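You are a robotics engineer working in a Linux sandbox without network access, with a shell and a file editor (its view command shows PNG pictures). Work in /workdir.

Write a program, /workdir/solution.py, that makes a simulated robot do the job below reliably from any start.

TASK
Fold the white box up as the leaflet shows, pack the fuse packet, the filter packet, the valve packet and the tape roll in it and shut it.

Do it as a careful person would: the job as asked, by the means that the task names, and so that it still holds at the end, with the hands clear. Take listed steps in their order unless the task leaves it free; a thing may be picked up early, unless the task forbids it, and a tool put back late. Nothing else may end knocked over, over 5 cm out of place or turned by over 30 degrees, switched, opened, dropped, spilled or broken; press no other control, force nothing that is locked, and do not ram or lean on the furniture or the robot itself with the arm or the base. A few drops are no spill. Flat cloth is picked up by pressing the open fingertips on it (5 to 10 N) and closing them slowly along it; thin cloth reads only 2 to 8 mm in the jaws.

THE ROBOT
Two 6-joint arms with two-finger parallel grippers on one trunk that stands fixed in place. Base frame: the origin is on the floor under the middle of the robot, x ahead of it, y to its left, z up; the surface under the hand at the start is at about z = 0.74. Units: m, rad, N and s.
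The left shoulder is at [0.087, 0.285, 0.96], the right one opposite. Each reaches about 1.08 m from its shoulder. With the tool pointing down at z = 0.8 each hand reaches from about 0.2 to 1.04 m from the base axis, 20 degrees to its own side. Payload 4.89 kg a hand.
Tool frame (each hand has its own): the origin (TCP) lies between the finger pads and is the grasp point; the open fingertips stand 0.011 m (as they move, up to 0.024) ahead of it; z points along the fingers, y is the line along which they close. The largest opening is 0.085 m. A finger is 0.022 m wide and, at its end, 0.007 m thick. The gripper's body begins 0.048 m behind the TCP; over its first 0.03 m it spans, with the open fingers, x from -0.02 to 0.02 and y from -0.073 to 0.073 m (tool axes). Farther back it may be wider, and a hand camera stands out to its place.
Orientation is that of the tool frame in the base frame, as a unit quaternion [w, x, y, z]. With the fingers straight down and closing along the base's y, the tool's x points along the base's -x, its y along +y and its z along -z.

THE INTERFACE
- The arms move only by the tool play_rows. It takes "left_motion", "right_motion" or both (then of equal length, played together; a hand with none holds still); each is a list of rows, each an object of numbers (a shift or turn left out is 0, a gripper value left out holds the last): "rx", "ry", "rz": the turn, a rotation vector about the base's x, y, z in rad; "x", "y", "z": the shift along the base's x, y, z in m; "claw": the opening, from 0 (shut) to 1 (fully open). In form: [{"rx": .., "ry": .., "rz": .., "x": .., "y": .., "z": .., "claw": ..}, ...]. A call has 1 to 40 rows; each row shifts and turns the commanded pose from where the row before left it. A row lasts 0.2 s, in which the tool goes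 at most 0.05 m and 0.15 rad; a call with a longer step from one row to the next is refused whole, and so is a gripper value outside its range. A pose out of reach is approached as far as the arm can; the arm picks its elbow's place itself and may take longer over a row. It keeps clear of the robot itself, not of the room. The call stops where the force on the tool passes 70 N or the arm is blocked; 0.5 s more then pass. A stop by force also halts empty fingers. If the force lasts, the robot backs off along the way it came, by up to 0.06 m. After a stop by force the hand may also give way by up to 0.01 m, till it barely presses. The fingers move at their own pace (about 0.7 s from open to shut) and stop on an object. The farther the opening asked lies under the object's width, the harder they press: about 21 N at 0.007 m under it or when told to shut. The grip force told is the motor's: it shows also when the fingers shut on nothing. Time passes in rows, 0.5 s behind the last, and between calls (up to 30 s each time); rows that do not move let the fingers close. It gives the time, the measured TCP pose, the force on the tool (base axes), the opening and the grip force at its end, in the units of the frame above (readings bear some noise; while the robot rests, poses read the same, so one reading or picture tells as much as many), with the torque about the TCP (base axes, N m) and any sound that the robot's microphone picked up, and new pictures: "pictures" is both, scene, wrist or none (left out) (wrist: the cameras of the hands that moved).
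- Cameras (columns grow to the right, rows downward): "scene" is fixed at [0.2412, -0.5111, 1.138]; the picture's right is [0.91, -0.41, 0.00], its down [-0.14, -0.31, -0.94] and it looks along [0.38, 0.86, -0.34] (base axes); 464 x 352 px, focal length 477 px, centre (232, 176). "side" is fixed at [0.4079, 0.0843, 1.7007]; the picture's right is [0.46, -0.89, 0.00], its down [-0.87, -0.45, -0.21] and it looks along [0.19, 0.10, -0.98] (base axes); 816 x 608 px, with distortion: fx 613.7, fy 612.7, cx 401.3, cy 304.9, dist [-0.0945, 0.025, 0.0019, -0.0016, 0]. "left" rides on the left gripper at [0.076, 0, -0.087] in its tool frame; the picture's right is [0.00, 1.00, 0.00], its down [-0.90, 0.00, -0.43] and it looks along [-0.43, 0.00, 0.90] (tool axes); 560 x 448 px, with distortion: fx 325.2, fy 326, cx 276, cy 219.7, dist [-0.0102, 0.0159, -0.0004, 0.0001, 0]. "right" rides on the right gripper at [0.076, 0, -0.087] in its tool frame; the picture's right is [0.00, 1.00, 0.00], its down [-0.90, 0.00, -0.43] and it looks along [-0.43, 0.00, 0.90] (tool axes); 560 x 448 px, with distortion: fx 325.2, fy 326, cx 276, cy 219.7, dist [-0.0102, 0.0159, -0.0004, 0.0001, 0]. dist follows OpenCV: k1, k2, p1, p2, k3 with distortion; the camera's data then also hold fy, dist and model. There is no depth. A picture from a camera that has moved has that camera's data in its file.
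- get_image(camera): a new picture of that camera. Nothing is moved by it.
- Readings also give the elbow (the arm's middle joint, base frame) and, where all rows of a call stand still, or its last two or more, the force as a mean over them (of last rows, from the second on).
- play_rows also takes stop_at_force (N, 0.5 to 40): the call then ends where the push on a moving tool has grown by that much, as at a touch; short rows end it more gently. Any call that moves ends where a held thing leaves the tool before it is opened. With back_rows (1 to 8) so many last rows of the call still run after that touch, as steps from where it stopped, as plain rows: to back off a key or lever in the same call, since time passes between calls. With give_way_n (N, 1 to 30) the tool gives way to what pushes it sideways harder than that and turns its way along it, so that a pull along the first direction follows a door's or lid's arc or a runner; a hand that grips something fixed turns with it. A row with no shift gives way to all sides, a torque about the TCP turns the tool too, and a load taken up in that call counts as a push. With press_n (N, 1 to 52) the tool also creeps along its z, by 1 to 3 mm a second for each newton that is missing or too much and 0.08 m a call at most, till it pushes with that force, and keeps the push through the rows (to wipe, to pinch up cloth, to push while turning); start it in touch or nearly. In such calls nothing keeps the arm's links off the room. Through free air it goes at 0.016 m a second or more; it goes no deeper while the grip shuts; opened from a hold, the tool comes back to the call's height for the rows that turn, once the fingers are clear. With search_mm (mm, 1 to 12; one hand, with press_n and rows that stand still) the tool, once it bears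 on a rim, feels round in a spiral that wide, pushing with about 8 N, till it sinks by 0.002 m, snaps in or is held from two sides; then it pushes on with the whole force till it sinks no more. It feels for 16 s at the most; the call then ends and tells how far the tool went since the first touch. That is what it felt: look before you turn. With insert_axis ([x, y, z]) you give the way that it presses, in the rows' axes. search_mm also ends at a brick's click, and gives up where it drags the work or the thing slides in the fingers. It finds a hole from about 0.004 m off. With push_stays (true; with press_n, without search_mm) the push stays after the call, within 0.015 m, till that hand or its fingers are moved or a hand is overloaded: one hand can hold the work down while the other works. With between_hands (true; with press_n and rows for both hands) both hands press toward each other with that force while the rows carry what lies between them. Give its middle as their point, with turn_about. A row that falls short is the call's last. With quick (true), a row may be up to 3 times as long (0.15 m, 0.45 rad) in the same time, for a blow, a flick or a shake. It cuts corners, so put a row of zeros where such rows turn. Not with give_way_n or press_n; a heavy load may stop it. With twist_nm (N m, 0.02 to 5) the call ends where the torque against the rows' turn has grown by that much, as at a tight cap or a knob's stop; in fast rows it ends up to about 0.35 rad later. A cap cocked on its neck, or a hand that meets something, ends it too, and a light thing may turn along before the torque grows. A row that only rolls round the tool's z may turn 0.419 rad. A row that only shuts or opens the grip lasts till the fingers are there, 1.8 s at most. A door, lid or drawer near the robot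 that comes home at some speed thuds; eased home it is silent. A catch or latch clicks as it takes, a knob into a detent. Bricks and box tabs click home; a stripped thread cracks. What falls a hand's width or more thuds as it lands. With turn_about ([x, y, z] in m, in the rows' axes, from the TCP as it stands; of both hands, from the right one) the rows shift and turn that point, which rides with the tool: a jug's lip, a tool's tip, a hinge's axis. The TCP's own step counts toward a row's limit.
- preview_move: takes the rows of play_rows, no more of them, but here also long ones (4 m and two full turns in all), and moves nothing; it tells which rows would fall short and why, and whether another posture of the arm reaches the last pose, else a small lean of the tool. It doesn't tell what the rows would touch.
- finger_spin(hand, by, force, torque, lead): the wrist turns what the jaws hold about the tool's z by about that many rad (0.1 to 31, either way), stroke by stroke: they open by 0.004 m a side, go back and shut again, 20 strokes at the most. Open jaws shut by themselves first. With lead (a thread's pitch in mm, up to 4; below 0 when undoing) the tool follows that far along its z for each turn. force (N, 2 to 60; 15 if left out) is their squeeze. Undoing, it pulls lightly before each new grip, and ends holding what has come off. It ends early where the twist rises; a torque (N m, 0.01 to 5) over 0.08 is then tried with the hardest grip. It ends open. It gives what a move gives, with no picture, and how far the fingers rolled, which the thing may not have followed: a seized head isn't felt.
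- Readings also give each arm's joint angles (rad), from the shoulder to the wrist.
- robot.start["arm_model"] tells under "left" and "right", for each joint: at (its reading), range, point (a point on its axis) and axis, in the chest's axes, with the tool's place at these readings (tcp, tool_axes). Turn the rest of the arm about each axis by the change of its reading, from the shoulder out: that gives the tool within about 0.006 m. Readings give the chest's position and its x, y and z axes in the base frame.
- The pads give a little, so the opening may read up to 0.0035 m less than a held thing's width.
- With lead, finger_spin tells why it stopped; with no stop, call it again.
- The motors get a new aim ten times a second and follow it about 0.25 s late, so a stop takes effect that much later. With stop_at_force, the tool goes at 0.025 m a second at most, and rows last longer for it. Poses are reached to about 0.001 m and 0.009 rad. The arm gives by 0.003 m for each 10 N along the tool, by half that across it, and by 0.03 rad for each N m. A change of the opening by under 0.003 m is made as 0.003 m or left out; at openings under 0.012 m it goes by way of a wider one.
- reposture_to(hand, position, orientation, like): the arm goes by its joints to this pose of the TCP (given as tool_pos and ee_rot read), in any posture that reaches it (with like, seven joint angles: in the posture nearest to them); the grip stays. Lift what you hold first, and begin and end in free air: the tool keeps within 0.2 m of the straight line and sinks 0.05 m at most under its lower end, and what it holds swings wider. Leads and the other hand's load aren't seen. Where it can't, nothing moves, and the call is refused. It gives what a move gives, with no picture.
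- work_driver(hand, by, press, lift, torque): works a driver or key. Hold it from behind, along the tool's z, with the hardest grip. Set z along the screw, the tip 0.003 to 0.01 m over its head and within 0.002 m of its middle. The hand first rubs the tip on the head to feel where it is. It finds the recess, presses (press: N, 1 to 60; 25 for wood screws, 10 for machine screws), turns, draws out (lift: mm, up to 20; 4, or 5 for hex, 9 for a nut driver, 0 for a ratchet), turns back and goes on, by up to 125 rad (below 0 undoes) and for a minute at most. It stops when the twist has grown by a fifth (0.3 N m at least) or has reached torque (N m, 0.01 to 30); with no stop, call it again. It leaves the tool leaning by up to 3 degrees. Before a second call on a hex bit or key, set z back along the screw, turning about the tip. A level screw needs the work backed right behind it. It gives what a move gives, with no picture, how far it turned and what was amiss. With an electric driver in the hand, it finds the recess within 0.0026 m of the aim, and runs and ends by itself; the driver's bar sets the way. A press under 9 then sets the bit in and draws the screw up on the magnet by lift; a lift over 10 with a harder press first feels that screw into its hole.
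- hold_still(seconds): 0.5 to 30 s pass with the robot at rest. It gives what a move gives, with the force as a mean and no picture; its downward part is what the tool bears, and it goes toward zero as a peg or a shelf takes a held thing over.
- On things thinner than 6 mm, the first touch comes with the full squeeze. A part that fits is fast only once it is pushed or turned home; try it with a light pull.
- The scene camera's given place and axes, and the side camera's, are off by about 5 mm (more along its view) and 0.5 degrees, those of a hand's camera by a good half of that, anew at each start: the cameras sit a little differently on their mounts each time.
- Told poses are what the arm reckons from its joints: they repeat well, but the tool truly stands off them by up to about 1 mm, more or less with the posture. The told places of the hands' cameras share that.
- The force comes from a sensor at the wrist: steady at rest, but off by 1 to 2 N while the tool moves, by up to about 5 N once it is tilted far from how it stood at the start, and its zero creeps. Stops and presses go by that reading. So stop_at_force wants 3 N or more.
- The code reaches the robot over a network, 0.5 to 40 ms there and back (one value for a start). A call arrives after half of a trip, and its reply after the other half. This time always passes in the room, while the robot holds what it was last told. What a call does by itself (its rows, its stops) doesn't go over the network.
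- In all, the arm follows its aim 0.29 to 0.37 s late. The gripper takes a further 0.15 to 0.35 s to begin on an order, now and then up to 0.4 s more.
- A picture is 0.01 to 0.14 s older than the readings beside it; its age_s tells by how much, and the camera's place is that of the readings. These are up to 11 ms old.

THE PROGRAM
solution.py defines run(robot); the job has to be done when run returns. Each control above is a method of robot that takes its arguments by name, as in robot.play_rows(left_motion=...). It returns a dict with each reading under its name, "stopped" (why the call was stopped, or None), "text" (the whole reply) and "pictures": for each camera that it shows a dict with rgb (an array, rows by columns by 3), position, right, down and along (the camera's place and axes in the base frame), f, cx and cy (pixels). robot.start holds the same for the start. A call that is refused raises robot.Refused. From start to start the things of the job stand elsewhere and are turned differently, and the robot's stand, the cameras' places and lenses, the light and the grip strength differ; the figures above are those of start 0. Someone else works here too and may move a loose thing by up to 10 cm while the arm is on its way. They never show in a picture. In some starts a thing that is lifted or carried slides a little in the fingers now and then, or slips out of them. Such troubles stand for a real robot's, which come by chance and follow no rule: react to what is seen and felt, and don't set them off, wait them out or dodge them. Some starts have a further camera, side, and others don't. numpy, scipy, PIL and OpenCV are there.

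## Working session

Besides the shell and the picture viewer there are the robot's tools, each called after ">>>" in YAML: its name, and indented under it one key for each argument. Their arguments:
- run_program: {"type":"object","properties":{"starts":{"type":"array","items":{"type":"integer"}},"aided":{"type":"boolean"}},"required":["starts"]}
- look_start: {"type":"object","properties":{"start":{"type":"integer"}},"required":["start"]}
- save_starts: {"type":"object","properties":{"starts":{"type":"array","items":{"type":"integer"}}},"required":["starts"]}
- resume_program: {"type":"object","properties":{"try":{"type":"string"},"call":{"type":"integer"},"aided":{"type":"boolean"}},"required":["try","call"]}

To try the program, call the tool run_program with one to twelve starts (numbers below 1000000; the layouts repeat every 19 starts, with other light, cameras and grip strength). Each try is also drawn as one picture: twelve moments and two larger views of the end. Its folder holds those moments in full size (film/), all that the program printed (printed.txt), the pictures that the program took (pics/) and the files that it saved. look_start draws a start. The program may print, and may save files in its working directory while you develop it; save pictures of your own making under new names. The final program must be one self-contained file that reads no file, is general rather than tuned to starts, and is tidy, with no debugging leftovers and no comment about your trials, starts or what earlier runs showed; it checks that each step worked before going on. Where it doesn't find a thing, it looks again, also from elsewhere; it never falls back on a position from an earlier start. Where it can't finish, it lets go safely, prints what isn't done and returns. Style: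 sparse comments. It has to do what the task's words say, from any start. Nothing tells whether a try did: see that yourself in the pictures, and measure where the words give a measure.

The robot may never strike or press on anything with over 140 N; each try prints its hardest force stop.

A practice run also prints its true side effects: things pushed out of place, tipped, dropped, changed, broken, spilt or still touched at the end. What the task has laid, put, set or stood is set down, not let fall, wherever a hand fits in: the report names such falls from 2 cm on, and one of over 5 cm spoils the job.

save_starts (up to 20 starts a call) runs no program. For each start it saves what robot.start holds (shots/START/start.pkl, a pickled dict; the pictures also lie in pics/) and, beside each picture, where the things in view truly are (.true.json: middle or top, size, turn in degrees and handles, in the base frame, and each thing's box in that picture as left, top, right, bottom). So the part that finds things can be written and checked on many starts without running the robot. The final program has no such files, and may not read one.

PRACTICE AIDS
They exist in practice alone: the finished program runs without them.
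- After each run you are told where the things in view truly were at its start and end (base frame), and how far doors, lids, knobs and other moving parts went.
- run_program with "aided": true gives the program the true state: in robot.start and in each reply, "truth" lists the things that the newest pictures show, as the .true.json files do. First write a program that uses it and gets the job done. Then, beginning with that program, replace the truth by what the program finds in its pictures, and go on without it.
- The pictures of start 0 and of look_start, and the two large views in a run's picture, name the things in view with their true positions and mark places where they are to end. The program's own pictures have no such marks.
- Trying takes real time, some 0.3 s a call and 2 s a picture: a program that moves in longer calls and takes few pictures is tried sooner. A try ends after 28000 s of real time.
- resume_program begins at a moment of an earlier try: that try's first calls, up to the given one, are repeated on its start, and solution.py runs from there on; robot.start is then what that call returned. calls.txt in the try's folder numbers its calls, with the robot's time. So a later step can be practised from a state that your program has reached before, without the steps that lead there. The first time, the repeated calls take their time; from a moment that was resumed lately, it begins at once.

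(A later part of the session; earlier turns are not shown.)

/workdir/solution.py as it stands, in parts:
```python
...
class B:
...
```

View /workdir/v/a.png

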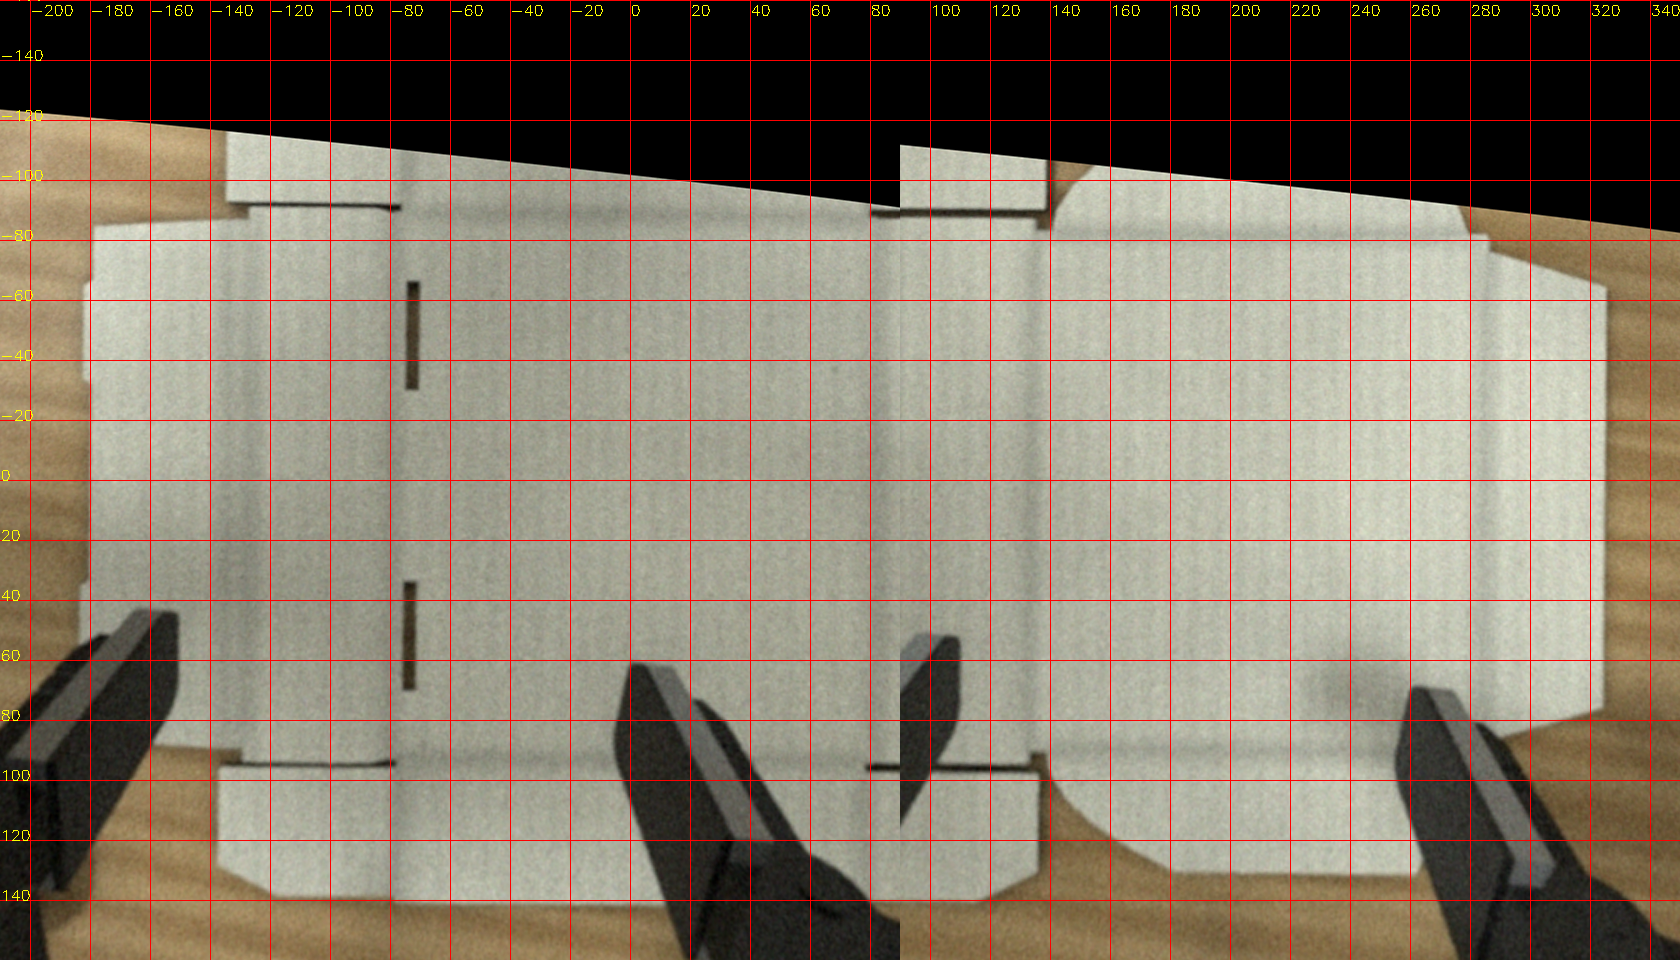

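```bash
cd /workdir; cat > xlib.py <<'E'
import numpy as np, cv2, json, time
from scipy.spatial.transform import Rotation as Rot
np.set_printoptions(precision=1,suppress=True,linewidth=200)
H=('left','right')
def qR(q): return Rot.from_quat([q[1],q[2],q[3],q[0]])
DOWN=Rot.from_matrix(np.diag([-1.,1,-1]))
def rx(a): return Rot.from_euler('x',a,degrees=True)
def ry(a): return Rot.from_euler('y',a,degrees=True)
def rz(a): return Rot.from_euler('z',a,degrees=True)
TIP=0.024
class Bot:
    def __init__(s,robot):
        s.r=robot; s.last=robot.start
        if 'left_tool_pos' not in s.last: s.last=robot.hold_still(seconds=0.5)
        s.p={};s.R={}
        for h in H: s.sync(h)
        s.c=np.array([0,0,0.74]); s.B=rz(0)
    def sync(s,h):
        s.p[h]=np.array(s.last[h+'_tool_pos']); s.R[h]=qR(s.last[h+'_ee_rot'])
    def W(s,q): return s.c+s.B.apply(np.array(q,float)/1000)
    def L(s,p): return s.B.inv().apply(np.array(p)-s.c)*1000
    def pose(s,q,R,off=(0,0,TIP)):
        Rw=s.B*R*DOWN
        return s.W(q)-Rw.apply(off),Rw
    def play(s,paths,claw={},step=0.04,rot=0.14,**kw):
        n=max(len(v) for v in paths.values())
        rows={h:[] for h in paths}
        for i in range(n):
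            seg={}
            for h,v in paths.items():
                p,R=v[min(i,len(v)-1)]
                seg[h]=(p-s.p[h],(R*s.R[h].inv()).as_rotvec()); s.p[h]=np.array(p); s.R[h]=R
            k=int(max(max(1,np.ceil(np.linalg.norm(d)/step),np.ceil(np.linalg.norm(r)/rot)) for d,r in seg.values()))
            for h,(d,r) in seg.items():
                row=dict(zip(['x','y','z','rx','ry','rz'],[float(v) for v in list(d/k)+list(r/k)]))
                if h in claw: row['claw']=claw[h]
                rows[h]+=[row]*k
        n=len(next(iter(rows.values())))
        for i in range(0,n,40):
            s.last=s.r.play_rows(**{h+'_motion':v[i:i+40] for h,v in rows.items()},**kw)
            extra=[l for l in s.last['text'].split('\n') if not l.startswith(('left_','right_','clock','chest','left joints','right joints'))]
            if extra: print('   >>',' | '.join(extra)[:400])
            if s.last['stopped']:
                for h in paths: s.sync(h)
                break
        return s.last
    def go(s,h,q,R,claw=None,off=(0,0,TIP),**kw):
        return s.play({h:[s.pose(q,R,off)]},{} if claw is None else {h:claw},**kw)
    def tip(s,h,off=(0,0,TIP)):
        return s.L(np.array(s.last[h+'_tool_pos'])+qR(s.last[h+'_ee_rot']).apply(off))
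    def F(s,h): return s.B.inv().apply(s.last[h+'_contact_force'])
    def say(s,t=''):
        print(f"{t:10s} t={s.last['clock']}",*[f"{h[0].upper()} tip{s.tip(h)} F{s.F(h)} o{s.last[h+'_opening']*1000:.1f}" for h in H])
    def truth(s,cams=('side',),show=True):
        th={}
        for c in cams:
            for t in s.r.get_image(camera=c)['truth']: th[t['name']]=t
        s.th=th
        if show:
            b=th.get('white box')
            print('   box',b and (s.L(b['centre']),b['yaw'],b['tilt']),{k.replace('white box ',''):t['now'] for k,t in th.items() if 'now' in t and abs(t['now'])>0.4})
        return th
    def setbox(s,th=None):
        th=th or {t['name']:t for t in s.r.start['truth']}
        b=th['white box']; s.c=np.array([b['centre'][0],b['centre'][1],0.74]); a=b['yaw']
        s.B=rz(a)
E
cat > mk.sh <<'E'
#!/bin/bash
cat xlib.py "$@" > solution.py
E
chmod +x mk.sh
cat > e1.py <<'E'
def run(robot):
    b=Bot(robot); b.setbox()
    RL=rz(-90)*ry(-20); RR=rz(0)
    b.play({'left':[b.pose((30,50,100),RL)],'right':[b.pose((-148,-30,100),rz(90))]},{'left':0,'right':0}); b.say('above')
    b.go('left',(30,50,12),RL); b.say()
    b.go('left',(30,50,-10),RL,stop_at_force=8,step=0.002); b.say('touch')
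    b.last=robot.hold_still(seconds=0.5); b.say()
    p=b.tip('left'); b.go('left',p-[0,0,4],RL); b.say('press')
    b.last=robot.hold_still(seconds=0.5); b.say()
    RR=rz(90)
    b.go('right',(-150,-30,8),RR); b.say()
    b.go('right',(-150,-30,-10),RR,stop_at_force=4,step=0.001); b.say('touch')
    b.last=robot.hold_still(seconds=0.5); b.say()
    p=b.tip('right'); z0=p[2]
    for dz in (0.5,1.0,1.5):
        b.go('right',(-150,-30,z0+dz),RR); b.say('up')
    for u in (-148,-147,-146,-145):
        b.go('right',(u,-30,z0+1.5),RR); b.say('in')
    b.truth()
    for a in (5,10,15,20,30,40):
        r=47
        b.go('right',(-91.5-7-r*np.cos(np.radians(a)),-30,z0+1.5+r*np.sin(np.radians(a))),RR,step=0.002); b.say(f'a{a}')
        b.truth(('scene',))
E
./mk.sh e1.py
```

```text
(no output)
```

>>> run_program:
  starts: [0]
  aided: true

```text
start 0: the program ran to its end; ended at 28 s after 29 calls; force stops 0; side effects: spares box is still touched; picture: runs/003_start0/film.png
truly, at the start (base frame, m): white box middle [0.522, 0.152, 0.741], turned 6.0 degrees; fuse packet middle [0.692, 0.445, 0.748], turned 167.0 degrees; white box inside top [0.522, 0.154, 0.743], turned 6.0 degrees; filter packet middle [0.735, 0.221, 0.749], turned -12.0 degrees; valve packet middle [0.734, 0.082, 0.749], turned -7.0 degrees; tape roll middle [0.668, -0.051, 0.748], turned -104.0 degrees; white box inner wall middle [0.538, -0.007, 0.741], turned to 0.0 degrees (shut 90.0, open 0.0); white box wall top middle [0.535, 0.02, 0.741], turned to -0.0 degrees (shut 90.0, open 0.0); white box lid middle [0.502, 0.357, 0.741], turned to 0.0 degrees (shut 90.0, open 0.0); white box front wall middle [0.532, 0.047, 0.741], turned to -0.0 degrees (shut 90.0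, open 0.0); white box lid flap middle [0.493, 0.453, 0.741], turned to 0.0 degrees (shut 90.0, open 0.0); white box right lid wing middle [0.607, 0.371, 0.741], turned to 0.0 degrees (shut 90.0, open 0.0); white box back wall middle [0.512, 0.257, 0.741], turned to -0.0 degrees (shut 90.0, open 0.0); white box left lid wing middle [0.397, 0.35, 0.741], turned to 0.0 degrees (shut 90.0, open 0.0); white box right front ear middle [0.647, 0.056, 0.741], turned to -0.0 degrees (shut 90.0, open 0.0); white box left front ear middle [0.417, 0.034, 0.741], turned to -0.0 degrees (shut 90.0, open 0.0)
truly, at the end (base frame, m): white box middle [0.522, 0.152, 0.741], turned 6.0 degrees; fuse packet middle [0.692, 0.445, 0.748], turned 167.0 degrees; white box inside top [0.522, 0.154, 0.743], turned 6.0 degrees; filter packet middle [0.735, 0.221, 0.749], turned -12.0 degrees; valve packet middle [0.734, 0.082, 0.749], turned -7.0 degrees; tape roll middle [0.668, -0.051, 0.748], turned -104.0 degrees; white box back wall middle [0.512, 0.257, 0.742], turned to 0.0 degrees (shut 90.0, open 0.0); white box left side middle [0.407, 0.141, 0.741], turned to -0.0 degrees (shut 90.0, open 0.0); white box left front ear middle [0.418, 0.034, 0.742], turned to 0.0 degrees (shut 90.0, open 0.0); white box right back ear middle [0.627, 0.268, 0.742], turned to 0.0 degrees (shut 90.0, open 0.0); white box right side middle [0.637, 0.163, 0.742], turned to 0.0 degrees (shut 90.0, open 0.0); white box left back ear middle [0.397, 0.246, 0.742], turned to 0.0 degrees (shut 90.0, open 0.0); white box lid middle [0.502, 0.357, 0.742], turned to -0.0 degrees (shut 90.0, open 0.0); white box front wall middle [0.532, 0.047, 0.742], turned to -0.0 degrees (shut 90.0, open 0.0); white box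 right lid wing middle [0.607, 0.371, 0.742], turned to 0.0 degrees (shut 90.0, open 0.0); white box wall top middle [0.535, 0.02, 0.742], turned to -0.0 degrees (shut 90.0, open 0.0)
truly, parts that move: white box inner wall turns from 90 (shut) to 0 (open) degrees: 0 at the start, 0 to 0 on the way, 0 at the end; white box wall top turns from 90 (shut) to 0 (open) degrees: -0 at the start, -0 to -0 on the way, -0 at the end; white box lid turns from 90 (shut) to 0 (open) degrees: 0 at the start, 0 to 0 on the way, -0 at the end; white box front wall turns from 90 (shut) to 0 (open) degrees: -0 at the start, -0 to -0 on the way, -0 at the end; white box lid flap turns from 90 (shut) to 0 (open) degrees: 0 at the start, 0 to 0 on the way, 0 at the end; white box right lid wing turns from 90 (shut) to 0 (open) degrees: 0 at the start, 0 to 0 on the way, 0 at the end; white box back wall turns from 90 (shut) to 0 (open) degrees: -0 at the start, -0 to -0 on the way, 0 at the end; white box left lid wing turns from 90 (shut) to 0 (open) degrees: 0 at the start, 0 to 0 on the way, 0 at the end
0.5] o0.0
press      t=8.0 L tip[30.  50.6  6.2] F[-3.2  0.7  9.4] o0.0 R tip[-148.3  -30.3  100.2] F[-0.7  0.3  0.4] o0.0
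           t=9.1 L tip[30.  50.6  6.2] F[-3.6  0.9  9.5] o0.0 R tip[-148.3  -30.3  100.2] F[-0.6  0.2  0. ] o0.0
           t=10.3 L tip[30.  50.6  6.2] F[-3.4  0.5  9.6] o0.0 R tip[-150.3  -30.3    8. ] F[-0.6  0.5 -0.1] o0.0
   >> stopped in row 13 (right hand): the force on the tool changed by as much as was asked; the commanded pose now lies on the row's line, as far along as the tool got
touch      t=13.3 L tip[30.  50.6  6.5] F[-1.2  0.7  0.9] o0.0 R tip[-150.3  -30.6   -0.1] F[0.1 0.2 0.7] o0.0
           t=14.3 L tip[30.  50.6  6.6] F[-1.3  0.8  0.5] o0.0 R tip[-150.3  -30.7   -0.1] F[ 0.1 -0.   0.3] o0.0
up         t=15.2 L tip[30.  50.6  6.6] F[-1.4  1.   0.6] o0.0 R tip[-149.8  -30.2    0. ] F[-0.4 -0.5  0.5] o0.0
up         t=16.0 L tip[30.  50.6  6.6] F[-1.   0.9  0.3] o0.0 R tip[-149.9  -30.2    1.1] F[ 0.6 -0.3  0.5] o0.0
up         t=16.8 L tip[30.  50.6  6.6] F[-1.4  0.8  0.5] o0.0 R tip[-150.   -30.1    1. ] F[0.2 0.2 0. ] o0.0
in         t=17.6 L tip[30.  50.6  6.6] F[-1.1  0.8  0.5] o0.0 R tip[-148.3  -29.8    0.7] F[ 0.1 -0.  -0.1] o0.0
in         t=18.4 L tip[30.  50.6  6.6] F[-1.2  0.7  0.6] o0.0 R tip[-147.1  -29.5    0.7] F[-0.4  0.1 -0.4] o0.0
in         t=19.3 L tip[30.  50.6  6.6] F[-1.3  0.6  0.4] o0.0 R tip[-146.   -30.1    0.8] F[-0.5  0.2  0.2] o0.0
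in         t=20.1 L tip[30.  50.6  6.6] F[-1.3  0.7  0.7] o0.0 R tip[-145.1  -29.7    1.1] F[-1.6  0.2  1.3] o0.0
   box (array([0., 0., 1.]), 6.0, 0) {}
a5         t=21.4 L tip[30.  50.6  6.6] F[-1.4  0.9  0.3] o0.0 R tip[-144.7  -29.5    5.7] F[-0.5  0.4 -0.2] o0.0
   box (array([0., 0., 1.]), 6.0, 0) {}
a10        t=22.6 L tip[30.  50.6  6.6] F[-1.4  0.8  0.4] o0.0 R tip[-145.2  -29.9    9.6] F[0.1 0.5 0. ] o0.0
   box (array([0., 0., 1.]), 6.0, 0) {}
a15        t=23.9 L tip[30.  50.6  6.6] F[-1.4  0.9  0.4] o0.0 R tip[-143.5  -29.4   13.6] F[-0.4  0.6 -0.4] o0.0
   box (array([0., 0., 1.]), 6.0, 0) {}
a20        t=25.1 L tip[30.  50.6  6.6] F[-1.4  0.8  0.2] o0.0 R tip[-142.7  -29.9   17.6] F[-0.6  0.3 -0.3] o0.0
   box (array([0., 0., 1.]), 6.0, 0) {}
a30        t=26.8 L tip[30.  50.6  6.6] F[-1.4  1.   0.4] o0.0 R tip[-138.9  -29.8   25.2] F[-0.2  0.3 -0.1] o0.0
   box (array([0., 0., 1.]), 6.0, 0) {}
a40        t=28.4 L tip[30.  50.6  6.6] F[-1.3  0.8  0.4] o0.0 R tip[-134.4  -30.2   31.4] F[-0.4  0.3 -0.5] o0.0
   box (array([0., 0., 1.]), 6.0, 0) {}
```

```bash
cd /workdir; cat > e1.py <<'E'
def run(robot):
    b=Bot(robot); b.setbox()
    RL=rz(-90)*ry(-20); RR=rz(90)
    b.play({'left':[b.pose((30,50,100),RL)],'right':[b.pose((-150,-30,100),RR)]},{'left':0,'right':0})
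    b.play({'left':[b.pose((30,50,12),RL)],'right':[b.pose((-150,-30,8),RR)]})
    b.play({'left':[b.pose((30,50,0),RL)],'right':[b.pose((-150,-30,0.7),RR)]},step=0.003); b.say('down')
    for u in (-146,-145,-144,-143):
        b.go('right',(u,-30,0.7),RR); b.say('in')
    for a in (3,6,10,15,20,30,45,60,75,90):
        r=45
        b.go('right',(-91.5-7-r*np.cos(np.radians(a)),-30,0.7+r*np.sin(np.radians(a))*min(1,1.3-a/100)),RR,step=0.002); b.say(f'a{a}')
        b.truth(('left',))
    b.go('right',(-160,-30,30),RR,step=0.01); b.say()
    b.truth(('left',))
    b.last=robot.hold_still(seconds=10)
    b.truth(('left',))
E
./mk.sh e1.py
```

```text
(no output)
```

>>> run_program:
  starts: [0]
  aided: true

```text
start 0: the program ran to its end; ended at 36 s after 31 calls; force stops 0; side effects: spares box is still touched; picture: runs/004_start0/film.png
truly, at the start (base frame, m): white box middle [0.522, 0.152, 0.741], turned 6.0 degrees; fuse packet middle [0.692, 0.445, 0.748], turned 167.0 degrees; white box inside top [0.522, 0.154, 0.743], turned 6.0 degrees; filter packet middle [0.735, 0.221, 0.749], turned -12.0 degrees; valve packet middle [0.734, 0.082, 0.749], turned -7.0 degrees; tape roll middle [0.668, -0.051, 0.748], turned -104.0 degrees; white box inner wall middle [0.538, -0.007, 0.741], turned to 0.0 degrees (shut 90.0, open 0.0); white box wall top middle [0.535, 0.02, 0.741], turned to -0.0 degrees (shut 90.0, open 0.0); white box lid middle [0.502, 0.357, 0.741], turned to 0.0 degrees (shut 90.0, open 0.0); white box front wall middle [0.532, 0.047, 0.741], turned to -0.0 degrees (shut 90.0, open 0.0); white box lid flap middle [0.493, 0.453, 0.741], turned to 0.0 degrees (shut 90.0, open 0.0); white box right lid wing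 middle [0.607, 0.371, 0.741], turned to 0.0 degrees (shut 90.0, open 0.0); white box back wall middle [0.512, 0.257, 0.741], turned to -0.0 degrees (shut 90.0, open 0.0); white box left lid wing middle [0.397, 0.35, 0.741], turned to 0.0 degrees (shut 90.0, open 0.0); white box right front ear middle [0.647, 0.056, 0.741], turned to -0.0 degrees (shut 90.0, open 0.0); white box left front ear middle [0.417, 0.034, 0.741], turned to -0.0 degrees (shut 90.0, open 0.0)
truly, at the end (base frame, m): white box middle [0.522, 0.152, 0.741], turned 6.0 degrees; fuse packet middle [0.692, 0.445, 0.748], turned 167.0 degrees; white box inside top [0.522, 0.154, 0.743], turned 6.0 degrees; filter packet middle [0.735, 0.221, 0.749], turned -12.0 degrees; valve packet middle [0.734, 0.082, 0.749], turned -7.0 degrees; tape roll middle [0.668, -0.051, 0.748], turned -104.0 degrees; white box back wall middle [0.512, 0.257, 0.741], turned to 0.1 degrees (shut 90.0, open 0.0); white box left side middle [0.407, 0.141, 0.742], turned to 0.0 degrees (shut 90.0, open 0.0); white box right back ear middle [0.627, 0.268, 0.742], turned to 0.1 degrees (shut 90.0, open 0.0); white box left front ear middle [0.418, 0.034, 0.742], turned to -0.0 degrees (shut 90.0, open 0.0); white box right side middle [0.638, 0.164, 0.741], turned to 0.1 degrees (shut 90.0, open 0.0); white box left back ear middle [0.397, 0.246, 0.742], turned to 0.1 degrees (shut 90.0, open 0.0); white box lid middle [0.502, 0.357, 0.742], turned to -0.1 degrees (shut 90.0, open 0.0); white box front wall middle [0.533, 0.047, 0.742], turned to -0.0 degrees (shut 90.0, open 0.0); white box right lid wing middle [0.607, 0.371, 0.741], turned to 0.0 degrees (shut 90.0, open 0.0); white box right front ear middle [0.648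, 0.057, 0.742], turned to -0.0 degrees (shut 90.0, open 0.0)
truly, parts that move: white box inner wall turns from 90 (shut) to 0 (open) degrees: 0 at the start, 0 to 0 on the way, -0 at the end; white box wall top turns from 90 (shut) to 0 (open) degrees: -0 at the start, -0 to -0 on the way, -0 at the end; white box lid turns from 90 (shut) to 0 (open) degrees: 0 at the start, -0.1 to 0 on the way, -0.1 at the end; white box front wall turns from 90 (shut) to 0 (open) degrees: -0 at the start, -0 to -0 on the way, -0 at the end; white box lid flap turns from 90 (shut) to 0 (open) degrees: 0 at the start, 0 to 0 on the way, 0 at the end; white box right lid wing turns from 90 (shut) to 0 (open) degrees: 0 at the start, 0 to 0 on the way, 0 at the end; white box back wall turns from 90 (shut) to 0 (open) degrees: -0 at the start, -0 to 0.1 on the way, 0.1 at the end; white box left lid wing turns from 90 (shut) to 0 (open) degrees: 0 at the start, 0 to 0 on the way, 0 at the end
down       t=6.0 L tip[29.6 50.8  6. ] F[-4.7  0.8 15.3] o0.0 R tip[-150.7  -29.5    1. ] F[-0.2  0.4  0.5] o0.0
in         t=6.8 L tip[29.6 50.8  6. ] F[-4.6  0.4 15.7] o0.0 R tip[-146.6  -29.9    0. ] F[-0.3  0.4  0.2] o0.0
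in         t=7.7 L tip[29.6 50.8  6. ] F[-4.6  0.7 15.1] o0.0 R tip[-145.6  -29.6    0.1] F[-0.6 -0.1  0.1] o0.0
in         t=8.5 L tip[29.6 50.8  6. ] F[-4.5  0.7 15. ] o0.0 R tip[-145.2  -29.3    0.6] F[-1.6 -0.4  0.6] o0.0
in         t=9.3 L tip[29.7 50.8  6. ] F[-3.9  0.6 15. ] o0.0 R tip[-143.8  -29.4    1.8] F[-2.4 -0.4  3.3] o0.0
a3         t=10.4 L tip[29.7 50.8  6. ] F[-4.3  0.5 15.1] o0.0 R tip[-143.9  -29.7    2.9] F[-0.8 -0.2 -0.1] o0.0
   box (array([0., 0., 1.]), 6.0, 0) {}
a6         t=11.4 L tip[29.8 50.8  6. ] F[-4.1  0.4 15.3] o0.0 R tip[-144.3  -29.7    4.8] F[-0.2  0.2 -0.4] o0.0
   box (array([0., 0., 1.]), 6.0, 0) {}
a10        t=12.5 L tip[29.8 50.8  6. ] F[-4.2  0.4 15.1] o0.0 R tip[-143.6  -30.3    8.1] F[-0.2 -0.1  0. ] o0.0
   box (array([0., 0., 1.]), 6.0, 0) {}
a15        t=13.5 L tip[29.8 50.8  6. ] F[-3.9  0.7 15.1] o0.0 R tip[-142.9  -30.6   12.4] F[-0.2  0.1 -0.4] o0.0
   box (array([0., 0., 1.]), 6.0, 0) {}
a20        t=14.6 L tip[29.8 50.8  6. ] F[-4.   0.6 14.9] o0.0 R tip[-141.6  -30.1   15.8] F[-0.1 -0.1 -0.1] o0.0
   box (array([0., 0., 1.]), 6.0, 0) {}
a30        t=16.0 L tip[29.8 50.8  6. ] F[-4.   0.4 15.1] o0.0 R tip[-138.8  -29.8   23.4] F[0.1 0.1 0.1] o0.0
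   box (array([0., 0., 1.]), 6.0, 0) {}
a45        t=17.7 L tip[29.8 50.8  6. ] F[-4.1  0.7 15.4] o0.0 R tip[-131.2  -30.1   27.9] F[-0.2  0.2  0.4] o0.0
   box (array([0., 0., 1.]), 6.0, 0) {}
a60        t=19.3 L tip[29.8 50.8  6. ] F[-4.   0.6 14.9] o0.0 R tip[-122.1  -30.1   28.1] F[-0.6  0.5  0.3] o0.0
   box (array([0., 0., 1.]), 6.0, 0) {}
a75        t=21.2 L tip[29.8 50.8  6. ] F[-3.9  0.4 15. ] o0.0 R tip[-110.5  -29.9   23.9] F[-0.4  0.3  0. ] o0.0
   box (array([0., 0., 1.]), 6.0, 0) {}
a90        t=23.2 L tip[29.9 50.8  6. ] F[-4.1  0.7 15.8] o0.0 R tip[-98.8 -29.5  18.5] F[-1.   0.4  0.1] o0.0
   box (array([0., 0., 1.]), 6.0, 0) {}
           t=25.3 L tip[29.9 50.8  6. ] F[-3.5  0.7 14.6] o0.0 R tip[-160.3  -29.8   30. ] F[0.1 0.5 0.3] o0.0
   box (array([0., 0., 1.]), 6.0, 0) {}
   box (array([0., 0., 1.]), 6.0, 0) {}
```

```bash
cd /workdir; cat > e1.py <<'E'
def run(robot):
    b=Bot(robot); b.setbox()
    # right hand vertical, left camera looks at it from the side
    RL=rz(-90)*ry(-55)
    b.play({'left':[b.pose((0,60,150),RL)],'right':[b.pose((0,-20,130),rz(-90))]},{'left':1,'right':0}); b.say()
    robot.get_image(camera='left')
    b.go('right',(0,-20,130),rz(0)); robot.get_image(camera='left')
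    b.go('right',(0,-20,130),rz(-90),claw=0.5); b.last=robot.hold_still(seconds=0.5);robot.get_image(camera='left');b.say()
    RL=rz(-90)*ry(-20)
    b.play({'left':[b.pose((30,50,100),RL)],'right':[b.pose((-160,-30,100),rz(0))]},{'left':0,'right':0})
    b.go('left',(30,50,12),RL); b.go('left',(30,50,-2),RL,step=0.004)
    RR=rz(0)
    b.go('right',(-156,-30,8),RR);b.go('right',(-156,-30,0.7),RR)
    for u in (-152,-151,-150,-149,-148):
        b.go('right',(u,-30,0.7),RR); b.say('in')
    for a in (3,6,10,20):
        r=45.5
        b.go('right',(-91.5-11-r*np.cos(np.radians(a)),-30,0.7+r*np.sin(np.radians(a))),RR,step=0.002); b.say(f'a{a}')
        b.truth(('left',))
    b.go('right',(-170,-30,30),RR)
    RR=rz(90)
    off=(0,0.0425,0.011)
    b.go('right',(-150,-30,30),RR,claw=1,off=off)
    b.go('right',(-146,-30,4),RR,claw=1,off=off);print(b.tip('right',off),b.F('right'))
    RR=rx(0)*ry(-8)*rz(90)
    for q in [(-146,4),(-146,2),(-146,1),(-146,0),(-141,0.3),(-140,0.3),(-139,0.3),(-138,0.3),(-137,0.3),(-137,2),(-137,4),(-136,8),(-135,14)]:
        b.go('right',(q[0],-30,q[1]),RR,off=off,step=0.002);print(q,b.tip('right',off),b.F('right'))
    b.truth(('left',))
E
./mk.sh e1.py
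```

```text
(no output)
```

>>> run_program:
  starts: [0]
  aided: true

```text
start 0: the program ran to its end; ended at 45 s after 42 calls; force stops 0; side effects: spares box is still touched; picture: runs/005_start0/film.png
truly, at the start (base frame, m): white box middle [0.522, 0.152, 0.741], turned 6.0 degrees; fuse packet middle [0.692, 0.445, 0.748], turned 167.0 degrees; white box inside top [0.522, 0.154, 0.743], turned 6.0 degrees; filter packet middle [0.735, 0.221, 0.749], turned -12.0 degrees; valve packet middle [0.734, 0.082, 0.749], turned -7.0 degrees; tape roll middle [0.668, -0.051, 0.748], turned -104.0 degrees; white box inner wall middle [0.538, -0.007, 0.741], turned to 0.0 degrees (shut 90.0, open 0.0); white box wall top middle [0.535, 0.02, 0.741], turned to -0.0 degrees (shut 90.0, open 0.0); white box lid middle [0.502, 0.357, 0.741], turned to 0.0 degrees (shut 90.0, open 0.0); white box front wall middle [0.532, 0.047, 0.741], turned to -0.0 degrees (shut 90.0, open 0.0); white box lid flap middle [0.493, 0.453, 0.741], turned to 0.0 degrees (shut 90.0, open 0.0); white box right lid wing middle [0.607, 0.371, 0.741], turned to 0.0 degrees (shut 90.0, open 0.0); white box back wall middle [0.512, 0.257, 0.741], turned to -0.0 degrees (shut 90.0, open 0.0); white box left lid wing middle [0.397, 0.35, 0.741], turned to 0.0 degrees (shut 90.0, open 0.0); white box right front ear middle [0.647, 0.056, 0.741], turned to -0.0 degrees (shut 90.0, open 0.0); white box left front ear middle [0.417, 0.034, 0.741], turned to -0.0 degrees (shut 90.0, open 0.0)
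truly, at the end (base frame, m): white box middle [0.523, 0.152, 0.741], turned 6.0 degrees; fuse packet middle [0.692, 0.445, 0.748], turned 167.0 degrees; white box inside top [0.523, 0.154, 0.743], turned 6.0 degrees; filter packet middle [0.735, 0.221, 0.749], turned -12.0 degrees; valve packet middle [0.734, 0.082, 0.749], turned -7.0 degrees; tape roll middle [0.668, -0.051, 0.748], turned -104.0 degrees; white box left side middle [0.408, 0.141, 0.742], turned to 0.8 degrees (shut 90.0, open 0.0); white box back wall middle [0.512, 0.258, 0.741], turned to 0.1 degrees (shut 90.0, open 0.0); white box left front ear middle [0.419, 0.034, 0.742], turned to -0.0 degrees (shut 90.0, open 0.0); white box right back ear middle [0.627, 0.268, 0.742], turned to 0.1 degrees (shut 90.0, open 0.0); white box right side middle [0.638, 0.164, 0.742], turned to 0.1 degrees (shut 90.0, open 0.0); white box front wall middle [0.533, 0.047, 0.742], turned to -0.0 degrees (shut 90.0, open 0.0); white box left back ear middle [0.398, 0.246, 0.742], turned to 0.1 degrees (shut 90.0, open 0.0); white box wall top middle [0.536, 0.02, 0.742], turned to -0.0 degrees (shut 90.0, open 0.0); white box lid middle [0.502, 0.358, 0.742], turned to -0.1 degrees (shut 90.0, open 0.0); white box inner wall middle [0.539, -0.007, 0.742], turned to -0.0 degrees (shut 90.0, open 0.0)
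truly, parts that move: white box inner wall turns from 90 (shut) to 0 (open) degrees: 0 at the start, 0 to 0 on the way, -0 at the end; white box wall top turns from 90 (shut) to 0 (open) degrees: -0 at the start, -0 to -0 on the way, -0 at the end; white box lid turns from 90 (shut) to 0 (open) degrees: 0 at the start, -0.1 to 0 on the way, -0.1 at the end; white box front wall turns from 90 (shut) to 0 (open) degrees: -0 at the start, -0 to -0 on the way, -0 at the end; white box lid flap turns from 90 (shut) to 0 (open) degrees: 0 at the start, 0 to 0 on the way, 0 at the end; white box right lid wing turns from 90 (shut) to 0 (open) degrees: 0 at the start, 0 to 0 on the way, 0 at the end; white box back wall turns from 90 (shut) to 0 (open) degrees: -0 at the start, -0 to 0.1 on the way, 0.1 at the end; white box left lid wing turns from 90 (shut) to 0 (open) degrees: 0 at the start, 0 to 0 on the way, 0 at the end
           t=3.3 L tip[ -0.8  60.2 149.7] F[-2.   1.4 -0.6] o85.1 R tip[  0.1 -19.8 130.6] F[-0.5  0.4  0.2] o0.0
           t=10.4 L tip[ -0.4  60.5 149.5] F[-1.7  1.6 -0.6] o85.1 R tip[  0.  -19.3 130.1] F[0.  0.  0.6] o42.5
in         t=19.0 L tip[30.3 50.5  6.1] F[-6.   1.  21.3] o0.0 R tip[-152.4  -29.5    1.4] F[0.1 0.4 0.4] o0.0
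in         t=19.8 L tip[30.3 50.5  6.1] F[-5.8  1.1 20.6] o0.0 R tip[-151.6  -30.     1.3] F[-0.5  0.2  0.1] o0.0
in         t=20.6 L tip[30.3 50.5  6.1] F[-5.7  1.1 20.8] o0.0 R tip[-150.4  -29.6    1.3] F[-1.   0.   0.1] o0.0
in         t=21.4 L tip[30.3 50.5  6.1] F[-5.5  1.  20.7] o0.0 R tip[-150.3  -29.4    1.2] F[-3.  -0.1  0.3] o0.0
in         t=22.3 L tip[30.6 50.5  6.1] F[-4.9  1.1 20.5] o0.0 R tip[-150.1  -29.6    1.3] F[-4.7  0.3  0.4] o0.0
a3         t=23.3 L tip[30.8 50.5  6.1] F[-4.6  0.9 20.4] o0.0 R tip[-149.6  -29.5    3.1] F[-3.6  0.8 -0.2] o0.0
   box (array([ 1. , -0.1,  1. ]), 6.0, 0) {'left side': 1.6}
a6         t=24.4 L tip[30.8 50.5  6.1] F[-4.8  1.1 20.6] o0.0 R tip[-147.9  -29.7    5.7] F[0.5 0.2 0.2] o0.0
   box (array([ 1. , -0.1,  1. ]), 6.0, 0) {'left side': 1.5}
a10        t=25.4 L tip[30.8 50.5  6.1] F[-4.6  1.  20.9] o0.0 R tip[-147.9  -30.5    8.9] F[ 0.3  0.7 -0.3] o0.0
   box (array([ 1. , -0.1,  1. ]), 6.0, 0) {'left side': 1.5}
a20        t=26.9 L tip[30.8 50.5  6.1] F[-4.3  0.8 20.5] o0.0 R tip[-145.8  -29.9   16.8] F[-0.2  0.3  0.2] o0.0
   box (array([ 1. , -0.1,  1. ]), 6.0, 0) {'left side': 1.5}
[-146.2  -30.2    3.9] [-0.4  0.   0.8]
(-146, 4) [-146.6  -30.3    4.6] [-0.4 -0.2 -0.8]
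(-146, 2) [-147.1  -30.5    2.7] [-0.7  1.1  0.2]
(-146, 1) [-146.3  -30.5    1.3] [-0.7 -0.   0.3]
(-146, 0) [-146.8  -30.4    0.5] [-0.  -0.1  0.5]
(-141, 0.3) [-141.1  -29.7    1. ] [-0.3  0.2 -0.6]
(-140, 0.3) [-140.1  -29.9    0.4] [-0.5  0.9  0.4]
(-139, 0.3) [-139.9  -30.2    0.6] [-0.7  0.6 -0.1]
(-138, 0.3) [-138.9  -30.     0.8] [-0.5  0.1  0.2]
(-137, 0.3) [-138.   -30.7    0.7] [-3.3 -0.8  0.5]
(-137, 2) [-137.8  -30.6    2. ] [-3.9 -1.  -0.7]
(-137, 4) [-137.7  -30.6    3.5] [-3.5 -0.7 -1.6]
(-136, 8) [-136.7  -30.2    7.9] [-0.9  0.1 -0.2]
(-135, 14) [-135.6  -30.5   14.5] [-0.3  0.1 -0.3]
   box (array([ 1. , -0.1,  1. ]), 6.0, 0) {'left side': 0.8}
```

```bash
cd /workdir; cat > mont.py <<'E'
import cv2,glob,sys,numpy as np
# mont.py rundir pattern cols scale [start end]
d,pat,cols,sc=sys.argv[1],sys.argv[2],int(sys.argv[3]),float(sys.argv[4])
d=glob.glob(f'runs/{int(d):03d}_*')[0]
f=sorted([x for x in glob.glob(d+'/pics/*.png') if any(p in x.split('/')[-1] for p in pat.split(',')) and '/000_' not in x],key=lambda x:int(x.split('/')[-1].split('_')[0]))
if len(sys.argv)>5: f=eval('f['+sys.argv[5]+']')
ims=[]
for x in f:
    im=cv2.imread(x); im=cv2.resize(im,(int(560*sc),int(448*sc)),interpolation=cv2.INTER_AREA if sc<1 else cv2.INTER_CUBIC)
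    im=(255*(im/255.)**0.7).astype(np.uint8)
    cv2.putText(im,x.split('/')[-1][:-4],(5,20),0,0.6,(0,255,255),2); ims.append(im)
while len(ims)%cols: ims.append(ims[0]*0)
cv2.imwrite('v/m.jpg',np.vstack([np.hstack(ims[i:i+cols]) for i in range(0,len(ims),cols)]),[1,90])
print(len(f))
E
python3 mont.py 5 left 3 1 :3
```

```text
3
```

View /workdir/v/m.jpg

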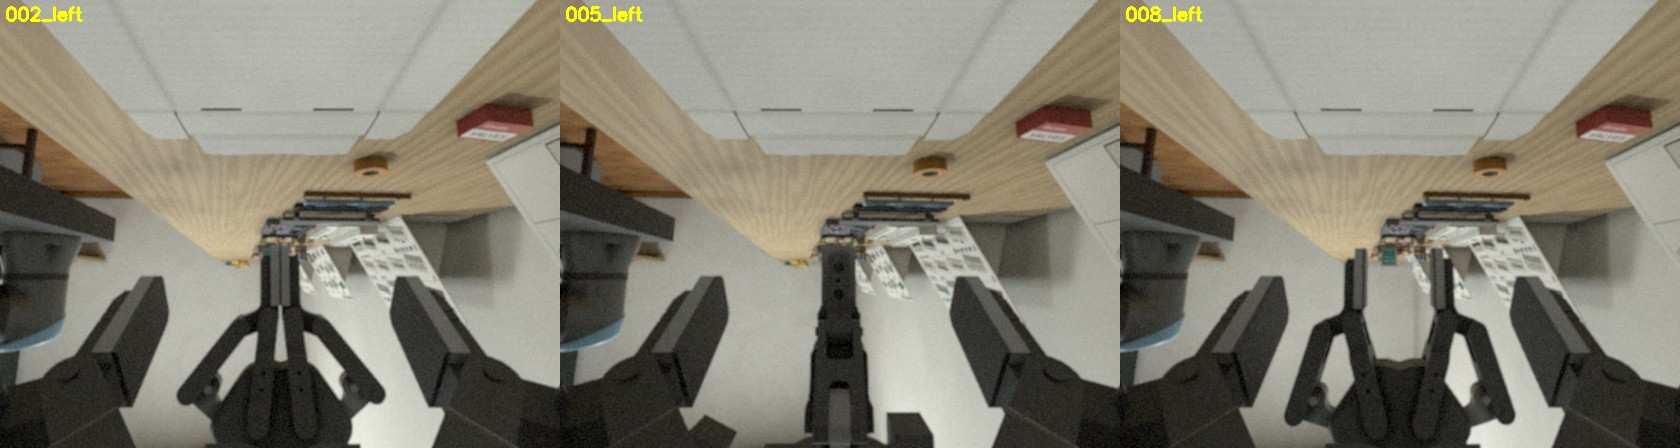

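```bash
cd /workdir; cat > e1.py <<'E'
def run(robot):
    b=Bot(robot); b.setbox()
    RL=rz(-90)*ry(-20)
    b.play({'left':[b.pose((30,50,100),RL)],'right':[b.pose((-160,-30,100),rz(0))]},{'left':0,'right':0})
    b.go('left',(30,50,12),RL); b.go('left',(30,50,-5),RL,step=0.004)
    RR=rz(0)
    b.go('right',(-156,-30,8),RR);b.go('right',(-156,-30,0),RR,step=0.003)
    b.go('right',(-145,-30,0),RR,step=0.003); b.say('in')
    for a,r in ((3,42.5),(6,42.5),(10,42.5),(15,43),(20,44),(30,44),(45,44),(60,44)):
        b.go('right',(-91.5-11-r*np.cos(np.radians(a)),-30,r*np.sin(np.radians(min(a,35)))),RR,step=0.002); b.say(f'a{a}')
        b.truth(('left',))
    for u in (-115,-104):
        b.go('right',(u,-30,25),RR,step=0.004); b.say()
        b.truth(('left',))
    b.go('right',(-165,-30,25),RR,step=0.01); b.say()
    b.truth(('left',))
    b.last=robot.hold_still(seconds=10)
    b.truth(('left',))
    for u in (-104,-90,-80):
        b.go('right',(u,-30,25 if u<-95 else 33),RR,step=0.01); b.say()
        b.truth(('left',))
    b.go('right',(-165,-30,25),RR,step=0.01); b.say()
    b.truth(('left',))
    b.last=robot.hold_still(seconds=20)
    b.truth(('left',))
E
./mk.sh e1.py
```

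```text
(no output)
```

>>> run_program:
  starts: [0]
  aided: true

```text
start 0: the program ran to its end; ended at 62 s after 40 calls; force stops 0; side effects: spares box is still touched; picture: runs/006_start0/film.png
truly, at the start (base frame, m): white box middle [0.522, 0.152, 0.741], turned 6.0 degrees; fuse packet middle [0.692, 0.445, 0.748], turned 167.0 degrees; white box inside top [0.522, 0.154, 0.743], turned 6.0 degrees; filter packet middle [0.735, 0.221, 0.749], turned -12.0 degrees; valve packet middle [0.734, 0.082, 0.749], turned -7.0 degrees; tape roll middle [0.668, -0.051, 0.748], turned -104.0 degrees; white box inner wall middle [0.538, -0.007, 0.741], turned to 0.0 degrees (shut 90.0, open 0.0); white box wall top middle [0.535, 0.02, 0.741], turned to -0.0 degrees (shut 90.0, open 0.0); white box lid middle [0.502, 0.357, 0.741], turned to 0.0 degrees (shut 90.0, open 0.0); white box front wall middle [0.532, 0.047, 0.741], turned to -0.0 degrees (shut 90.0, open 0.0); white box lid flap middle [0.493, 0.453, 0.741], turned to 0.0 degrees (shut 90.0, open 0.0); white box right lid wing middle [0.607, 0.371, 0.741], turned to 0.0 degrees (shut 90.0, open 0.0); white box back wall middle [0.512, 0.257, 0.741], turned to -0.0 degrees (shut 90.0, open 0.0); white box left lid wing middle [0.397, 0.35, 0.741], turned to 0.0 degrees (shut 90.0, open 0.0); white box right front ear middle [0.647, 0.056, 0.741], turned to -0.0 degrees (shut 90.0, open 0.0); white box left front ear middle [0.417, 0.034, 0.741], turned to -0.0 degrees (shut 90.0, open 0.0)
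truly, at the end (base frame, m): white box middle [0.524, 0.152, 0.741], turned 6.0 degrees; fuse packet middle [0.692, 0.445, 0.748], turned 167.0 degrees; white box inside top [0.524, 0.154, 0.743], turned 6.0 degrees; filter packet middle [0.735, 0.221, 0.749], turned -12.0 degrees; valve packet middle [0.734, 0.082, 0.749], turned -7.0 degrees; tape roll middle [0.668, -0.051, 0.748], turned -104.0 degrees; white box back wall middle [0.513, 0.258, 0.741], turned to 0.2 degrees (shut 90.0, open 0.0); white box left side middle [0.409, 0.14, 0.742], turned to 0.5 degrees (shut 90.0, open 0.0); white box right back ear middle [0.628, 0.269, 0.742], turned to 0.2 degrees (shut 90.0, open 0.0); white box left front ear middle [0.421, 0.033, 0.742], turned to -0.0 degrees (shut 90.0, open 0.0); white box right side middle [0.64, 0.164, 0.742], turned to 0.1 degrees (shut 90.0, open 0.0); white box left back ear middle [0.399, 0.245, 0.742], turned to 0.1 degrees (shut 90.0, open 0.0); white box lid middle [0.503, 0.358, 0.742], turned to -0.1 degrees (shut 90.0, open 0.0); white box front wall middle [0.536, 0.047, 0.742], turned to -0.0 degrees (shut 90.0, open 0.0); white box right lid wing middle [0.607, 0.372, 0.742], turned to 0.0 degrees (shut 90.0, open 0.0); white box right front ear middle [0.651, 0.058, 0.742], turned to -0.0 degrees (shut 90.0, open 0.0)
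truly, parts that move: white box inner wall turns from 90 (shut) to 0 (open) degrees: 0 at the start, 0 to 0 on the way, -0 at the end; white box wall top turns from 90 (shut) to 0 (open) degrees: -0 at the start, -0 to -0 on the way, -0 at the end; white box lid turns from 90 (shut) to 0 (open) degrees: 0 at the start, -0.1 to 0 on the way, -0.1 at the end; white box front wall turns from 90 (shut) to 0 (open) degrees: -0 at the start, -0 to -0 on the way, -0 at the end; white box lid flap turns from 90 (shut) to 0 (open) degrees: 0 at the start, 0 to 0 on the way, 0 at the end; white box right lid wing turns from 90 (shut) to 0 (open) degrees: 0 at the start, 0 to 0 on the way, 0 at the end; white box back wall turns from 90 (shut) to 0 (open) degrees: -0 at the start, -0 to 0.2 on the way, 0.2 at the end; white box left lid wing turns from 90 (shut) to 0 (open) degrees: 0 at the start, 0 to 0 on the way, 0 at the end
 -31.     2.7] F[-8.6 -2.4 -1.2] o0.0
   box (array([ 2. , -0.2,  1. ]), 6.0, 0) {'left side': 3.2}
a10        t=12.8 L tip[32.7 49.9  5.8] F[-2.2  0.5 28.1] o0.0 R tip[-147.5  -30.7    5.7] F[-5.6 -0.4 -2.1] o0.0
   box (array([ 2. , -0.2,  1. ]), 6.0, 0) {'left side': 6.7}
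a15        t=13.8 L tip[32.8 49.9  5.8] F[-2.3  0.8 28.2] o0.0 R tip[-144.4  -30.    11. ] F[-0.1 -0.1 -0.2] o0.0
   box (array([ 2. , -0.2,  1. ]), 6.0, 0) {'left side': 0.5}
a20        t=14.9 L tip[32.7 49.9  5.8] F[-2.4  0.7 28.4] o0.0 R tip[-143.9  -29.7   15.6] F[-0.2  0.  -0.2] o0.0
   box (array([ 2. , -0.2,  1. ]), 6.0, 0) {'left side': 0.5}
a30        t=16.3 L tip[32.7 49.9  5.8] F[-2.4  1.  28.3] o0.0 R tip[-141.2  -30.3   21.8] F[-0.2 -0.3  0. ] o0.0
   box (array([ 2. , -0.2,  1. ]), 6.0, 0) {'left side': 0.5}
a45        t=17.8 L tip[32.7 49.9  5.8] F[-2.1  0.9 27.8] o0.0 R tip[-134.   -29.5   24.8] F[-0.2 -0.1  0. ] o0.0
   box (array([ 2. , -0.2,  1. ]), 6.0, 0) {'left side': 0.5}
a60        t=19.4 L tip[32.7 49.9  5.8] F[-2.5  0.7 28.6] o0.0 R tip[-124.9  -30.3   24.9] F[-0.4  0.8  0.6] o0.0
   box (array([ 2. , -0.2,  1. ]), 6.0, 0) {'left side': 0.5}
           t=20.7 L tip[32.7 49.9  5.8] F[-2.5  0.6 28.2] o0.0 R tip[-116.   -30.    24.7] F[-0.5  0.4  0.3] o0.0
   box (array([ 2. , -0.2,  1. ]), 6.0, 0) {'left side': 0.5}
           t=22.0 L tip[32.7 49.9  5.8] F[-2.3  0.6 28.2] o0.0 R tip[-105.3  -29.9   24.2] F[-0.6  0.6  0.2] o0.0
   box (array([ 2. , -0.2,  1. ]), 6.0, 0) {'left side': 0.5}
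           t=24.0 L tip[32.7 49.9  5.8] F[-2.2  0.8 28.1] o0.0 R tip[-166.   -29.5   24.9] F[0.  0.3 0.3] o0.0
   box (array([ 2. , -0.2,  1. ]), 6.0, 0) {'left side': 0.5}
   box (array([ 2. , -0.2,  1. ]), 6.0, 0) {'left side': 0.5}
           t=36.6 L tip[32.8 49.9  5.8] F[-2.5  0.5 28.2] o0.0 R tip[-105.2  -30.3   25.1] F[-0.3  0.3 -0.4] o0.0
   box (array([ 2. , -0.2,  1. ]), 6.0, 0) {'left side': 0.5}
           t=37.7 L tip[32.8 49.9  5.8] F[-2.5  0.7 28.4] o0.0 R tip[-90.9 -29.5  33. ] F[-0.2  0.8  0.5] o0.0
   box (array([ 2. , -0.2,  1. ]), 6.0, 0) {'left side': 0.5}
           t=38.5 L tip[32.8 49.9  5.8] F[-2.6  0.7 28.7] o0.0 R tip[-80.6 -29.9  32.5] F[-0.2  0.2  0.4] o0.0
   box (array([ 2. , -0.2,  1. ]), 6.0, 0) {'left side': 0.5}
           t=41.0 L tip[32.8 49.9  5.8] F[-2.1  0.8 27.8] o0.0 R tip[-165.7  -30.2   24.6] F[0.  0.1 0. ] o0.0
   box (array([ 2. , -0.2,  1. ]), 6.0, 0) {'left side': 0.5}
   box (array([ 2. , -0.2,  1. ]), 6.0, 0) {'left side': 0.5}
```

```bash
cd /workdir; cat > e1.py <<'E'
def run(robot):
    b=Bot(robot); b.setbox()
    RL=rz(180)*ry(-10)
    b.play({'left':[b.pose((30,0,100),RL)],'right':[b.pose((-160,0,100),rz(0))]},{'left':0,'right':0})
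    b.go('left',(30,0,12),RL); b.go('left',(30,0,-10),RL,step=0.004)
    RR=rz(0)
    b.go('right',(-156,0,8),RR);b.go('right',(-156,0,0),RR,step=0.003)
    b.go('right',(-139,0,0),RR,step=0.003); b.say('in')
    for a,r in ((6,11),(12,11),(20,10),(30,8),(45,6),(60,4)):
        b.go('right',(-91.5-11-48.5*np.cos(np.radians(a))+r,0,48*np.sin(np.radians(min(a,35)))),RR,step=0.002); b.say(f'a{a}')
        b.truth(('left',))
    for u in (-115,-104):
        b.go('right',(u,0,25),RR,step=0.004); b.say()
        b.truth(('left',))
    b.go('right',(-165,0,25),RR,step=0.01)
    b.truth(('left',))
    b.last=robot.hold_still(seconds=10)
    b.truth(('left',))
    for u in (-104,-90,-80):
        b.go('right',(u,0,25 if u<-95 else 33),RR,step=0.01); b.say()
        b.truth(('left',))
    b.go('right',(-165,0,25),RR,step=0.01)
    b.truth(('left',))
    b.last=robot.hold_still(seconds=20)
    b.truth(('left',))
E
./mk.sh e1.py
```

```text
(no output)
```

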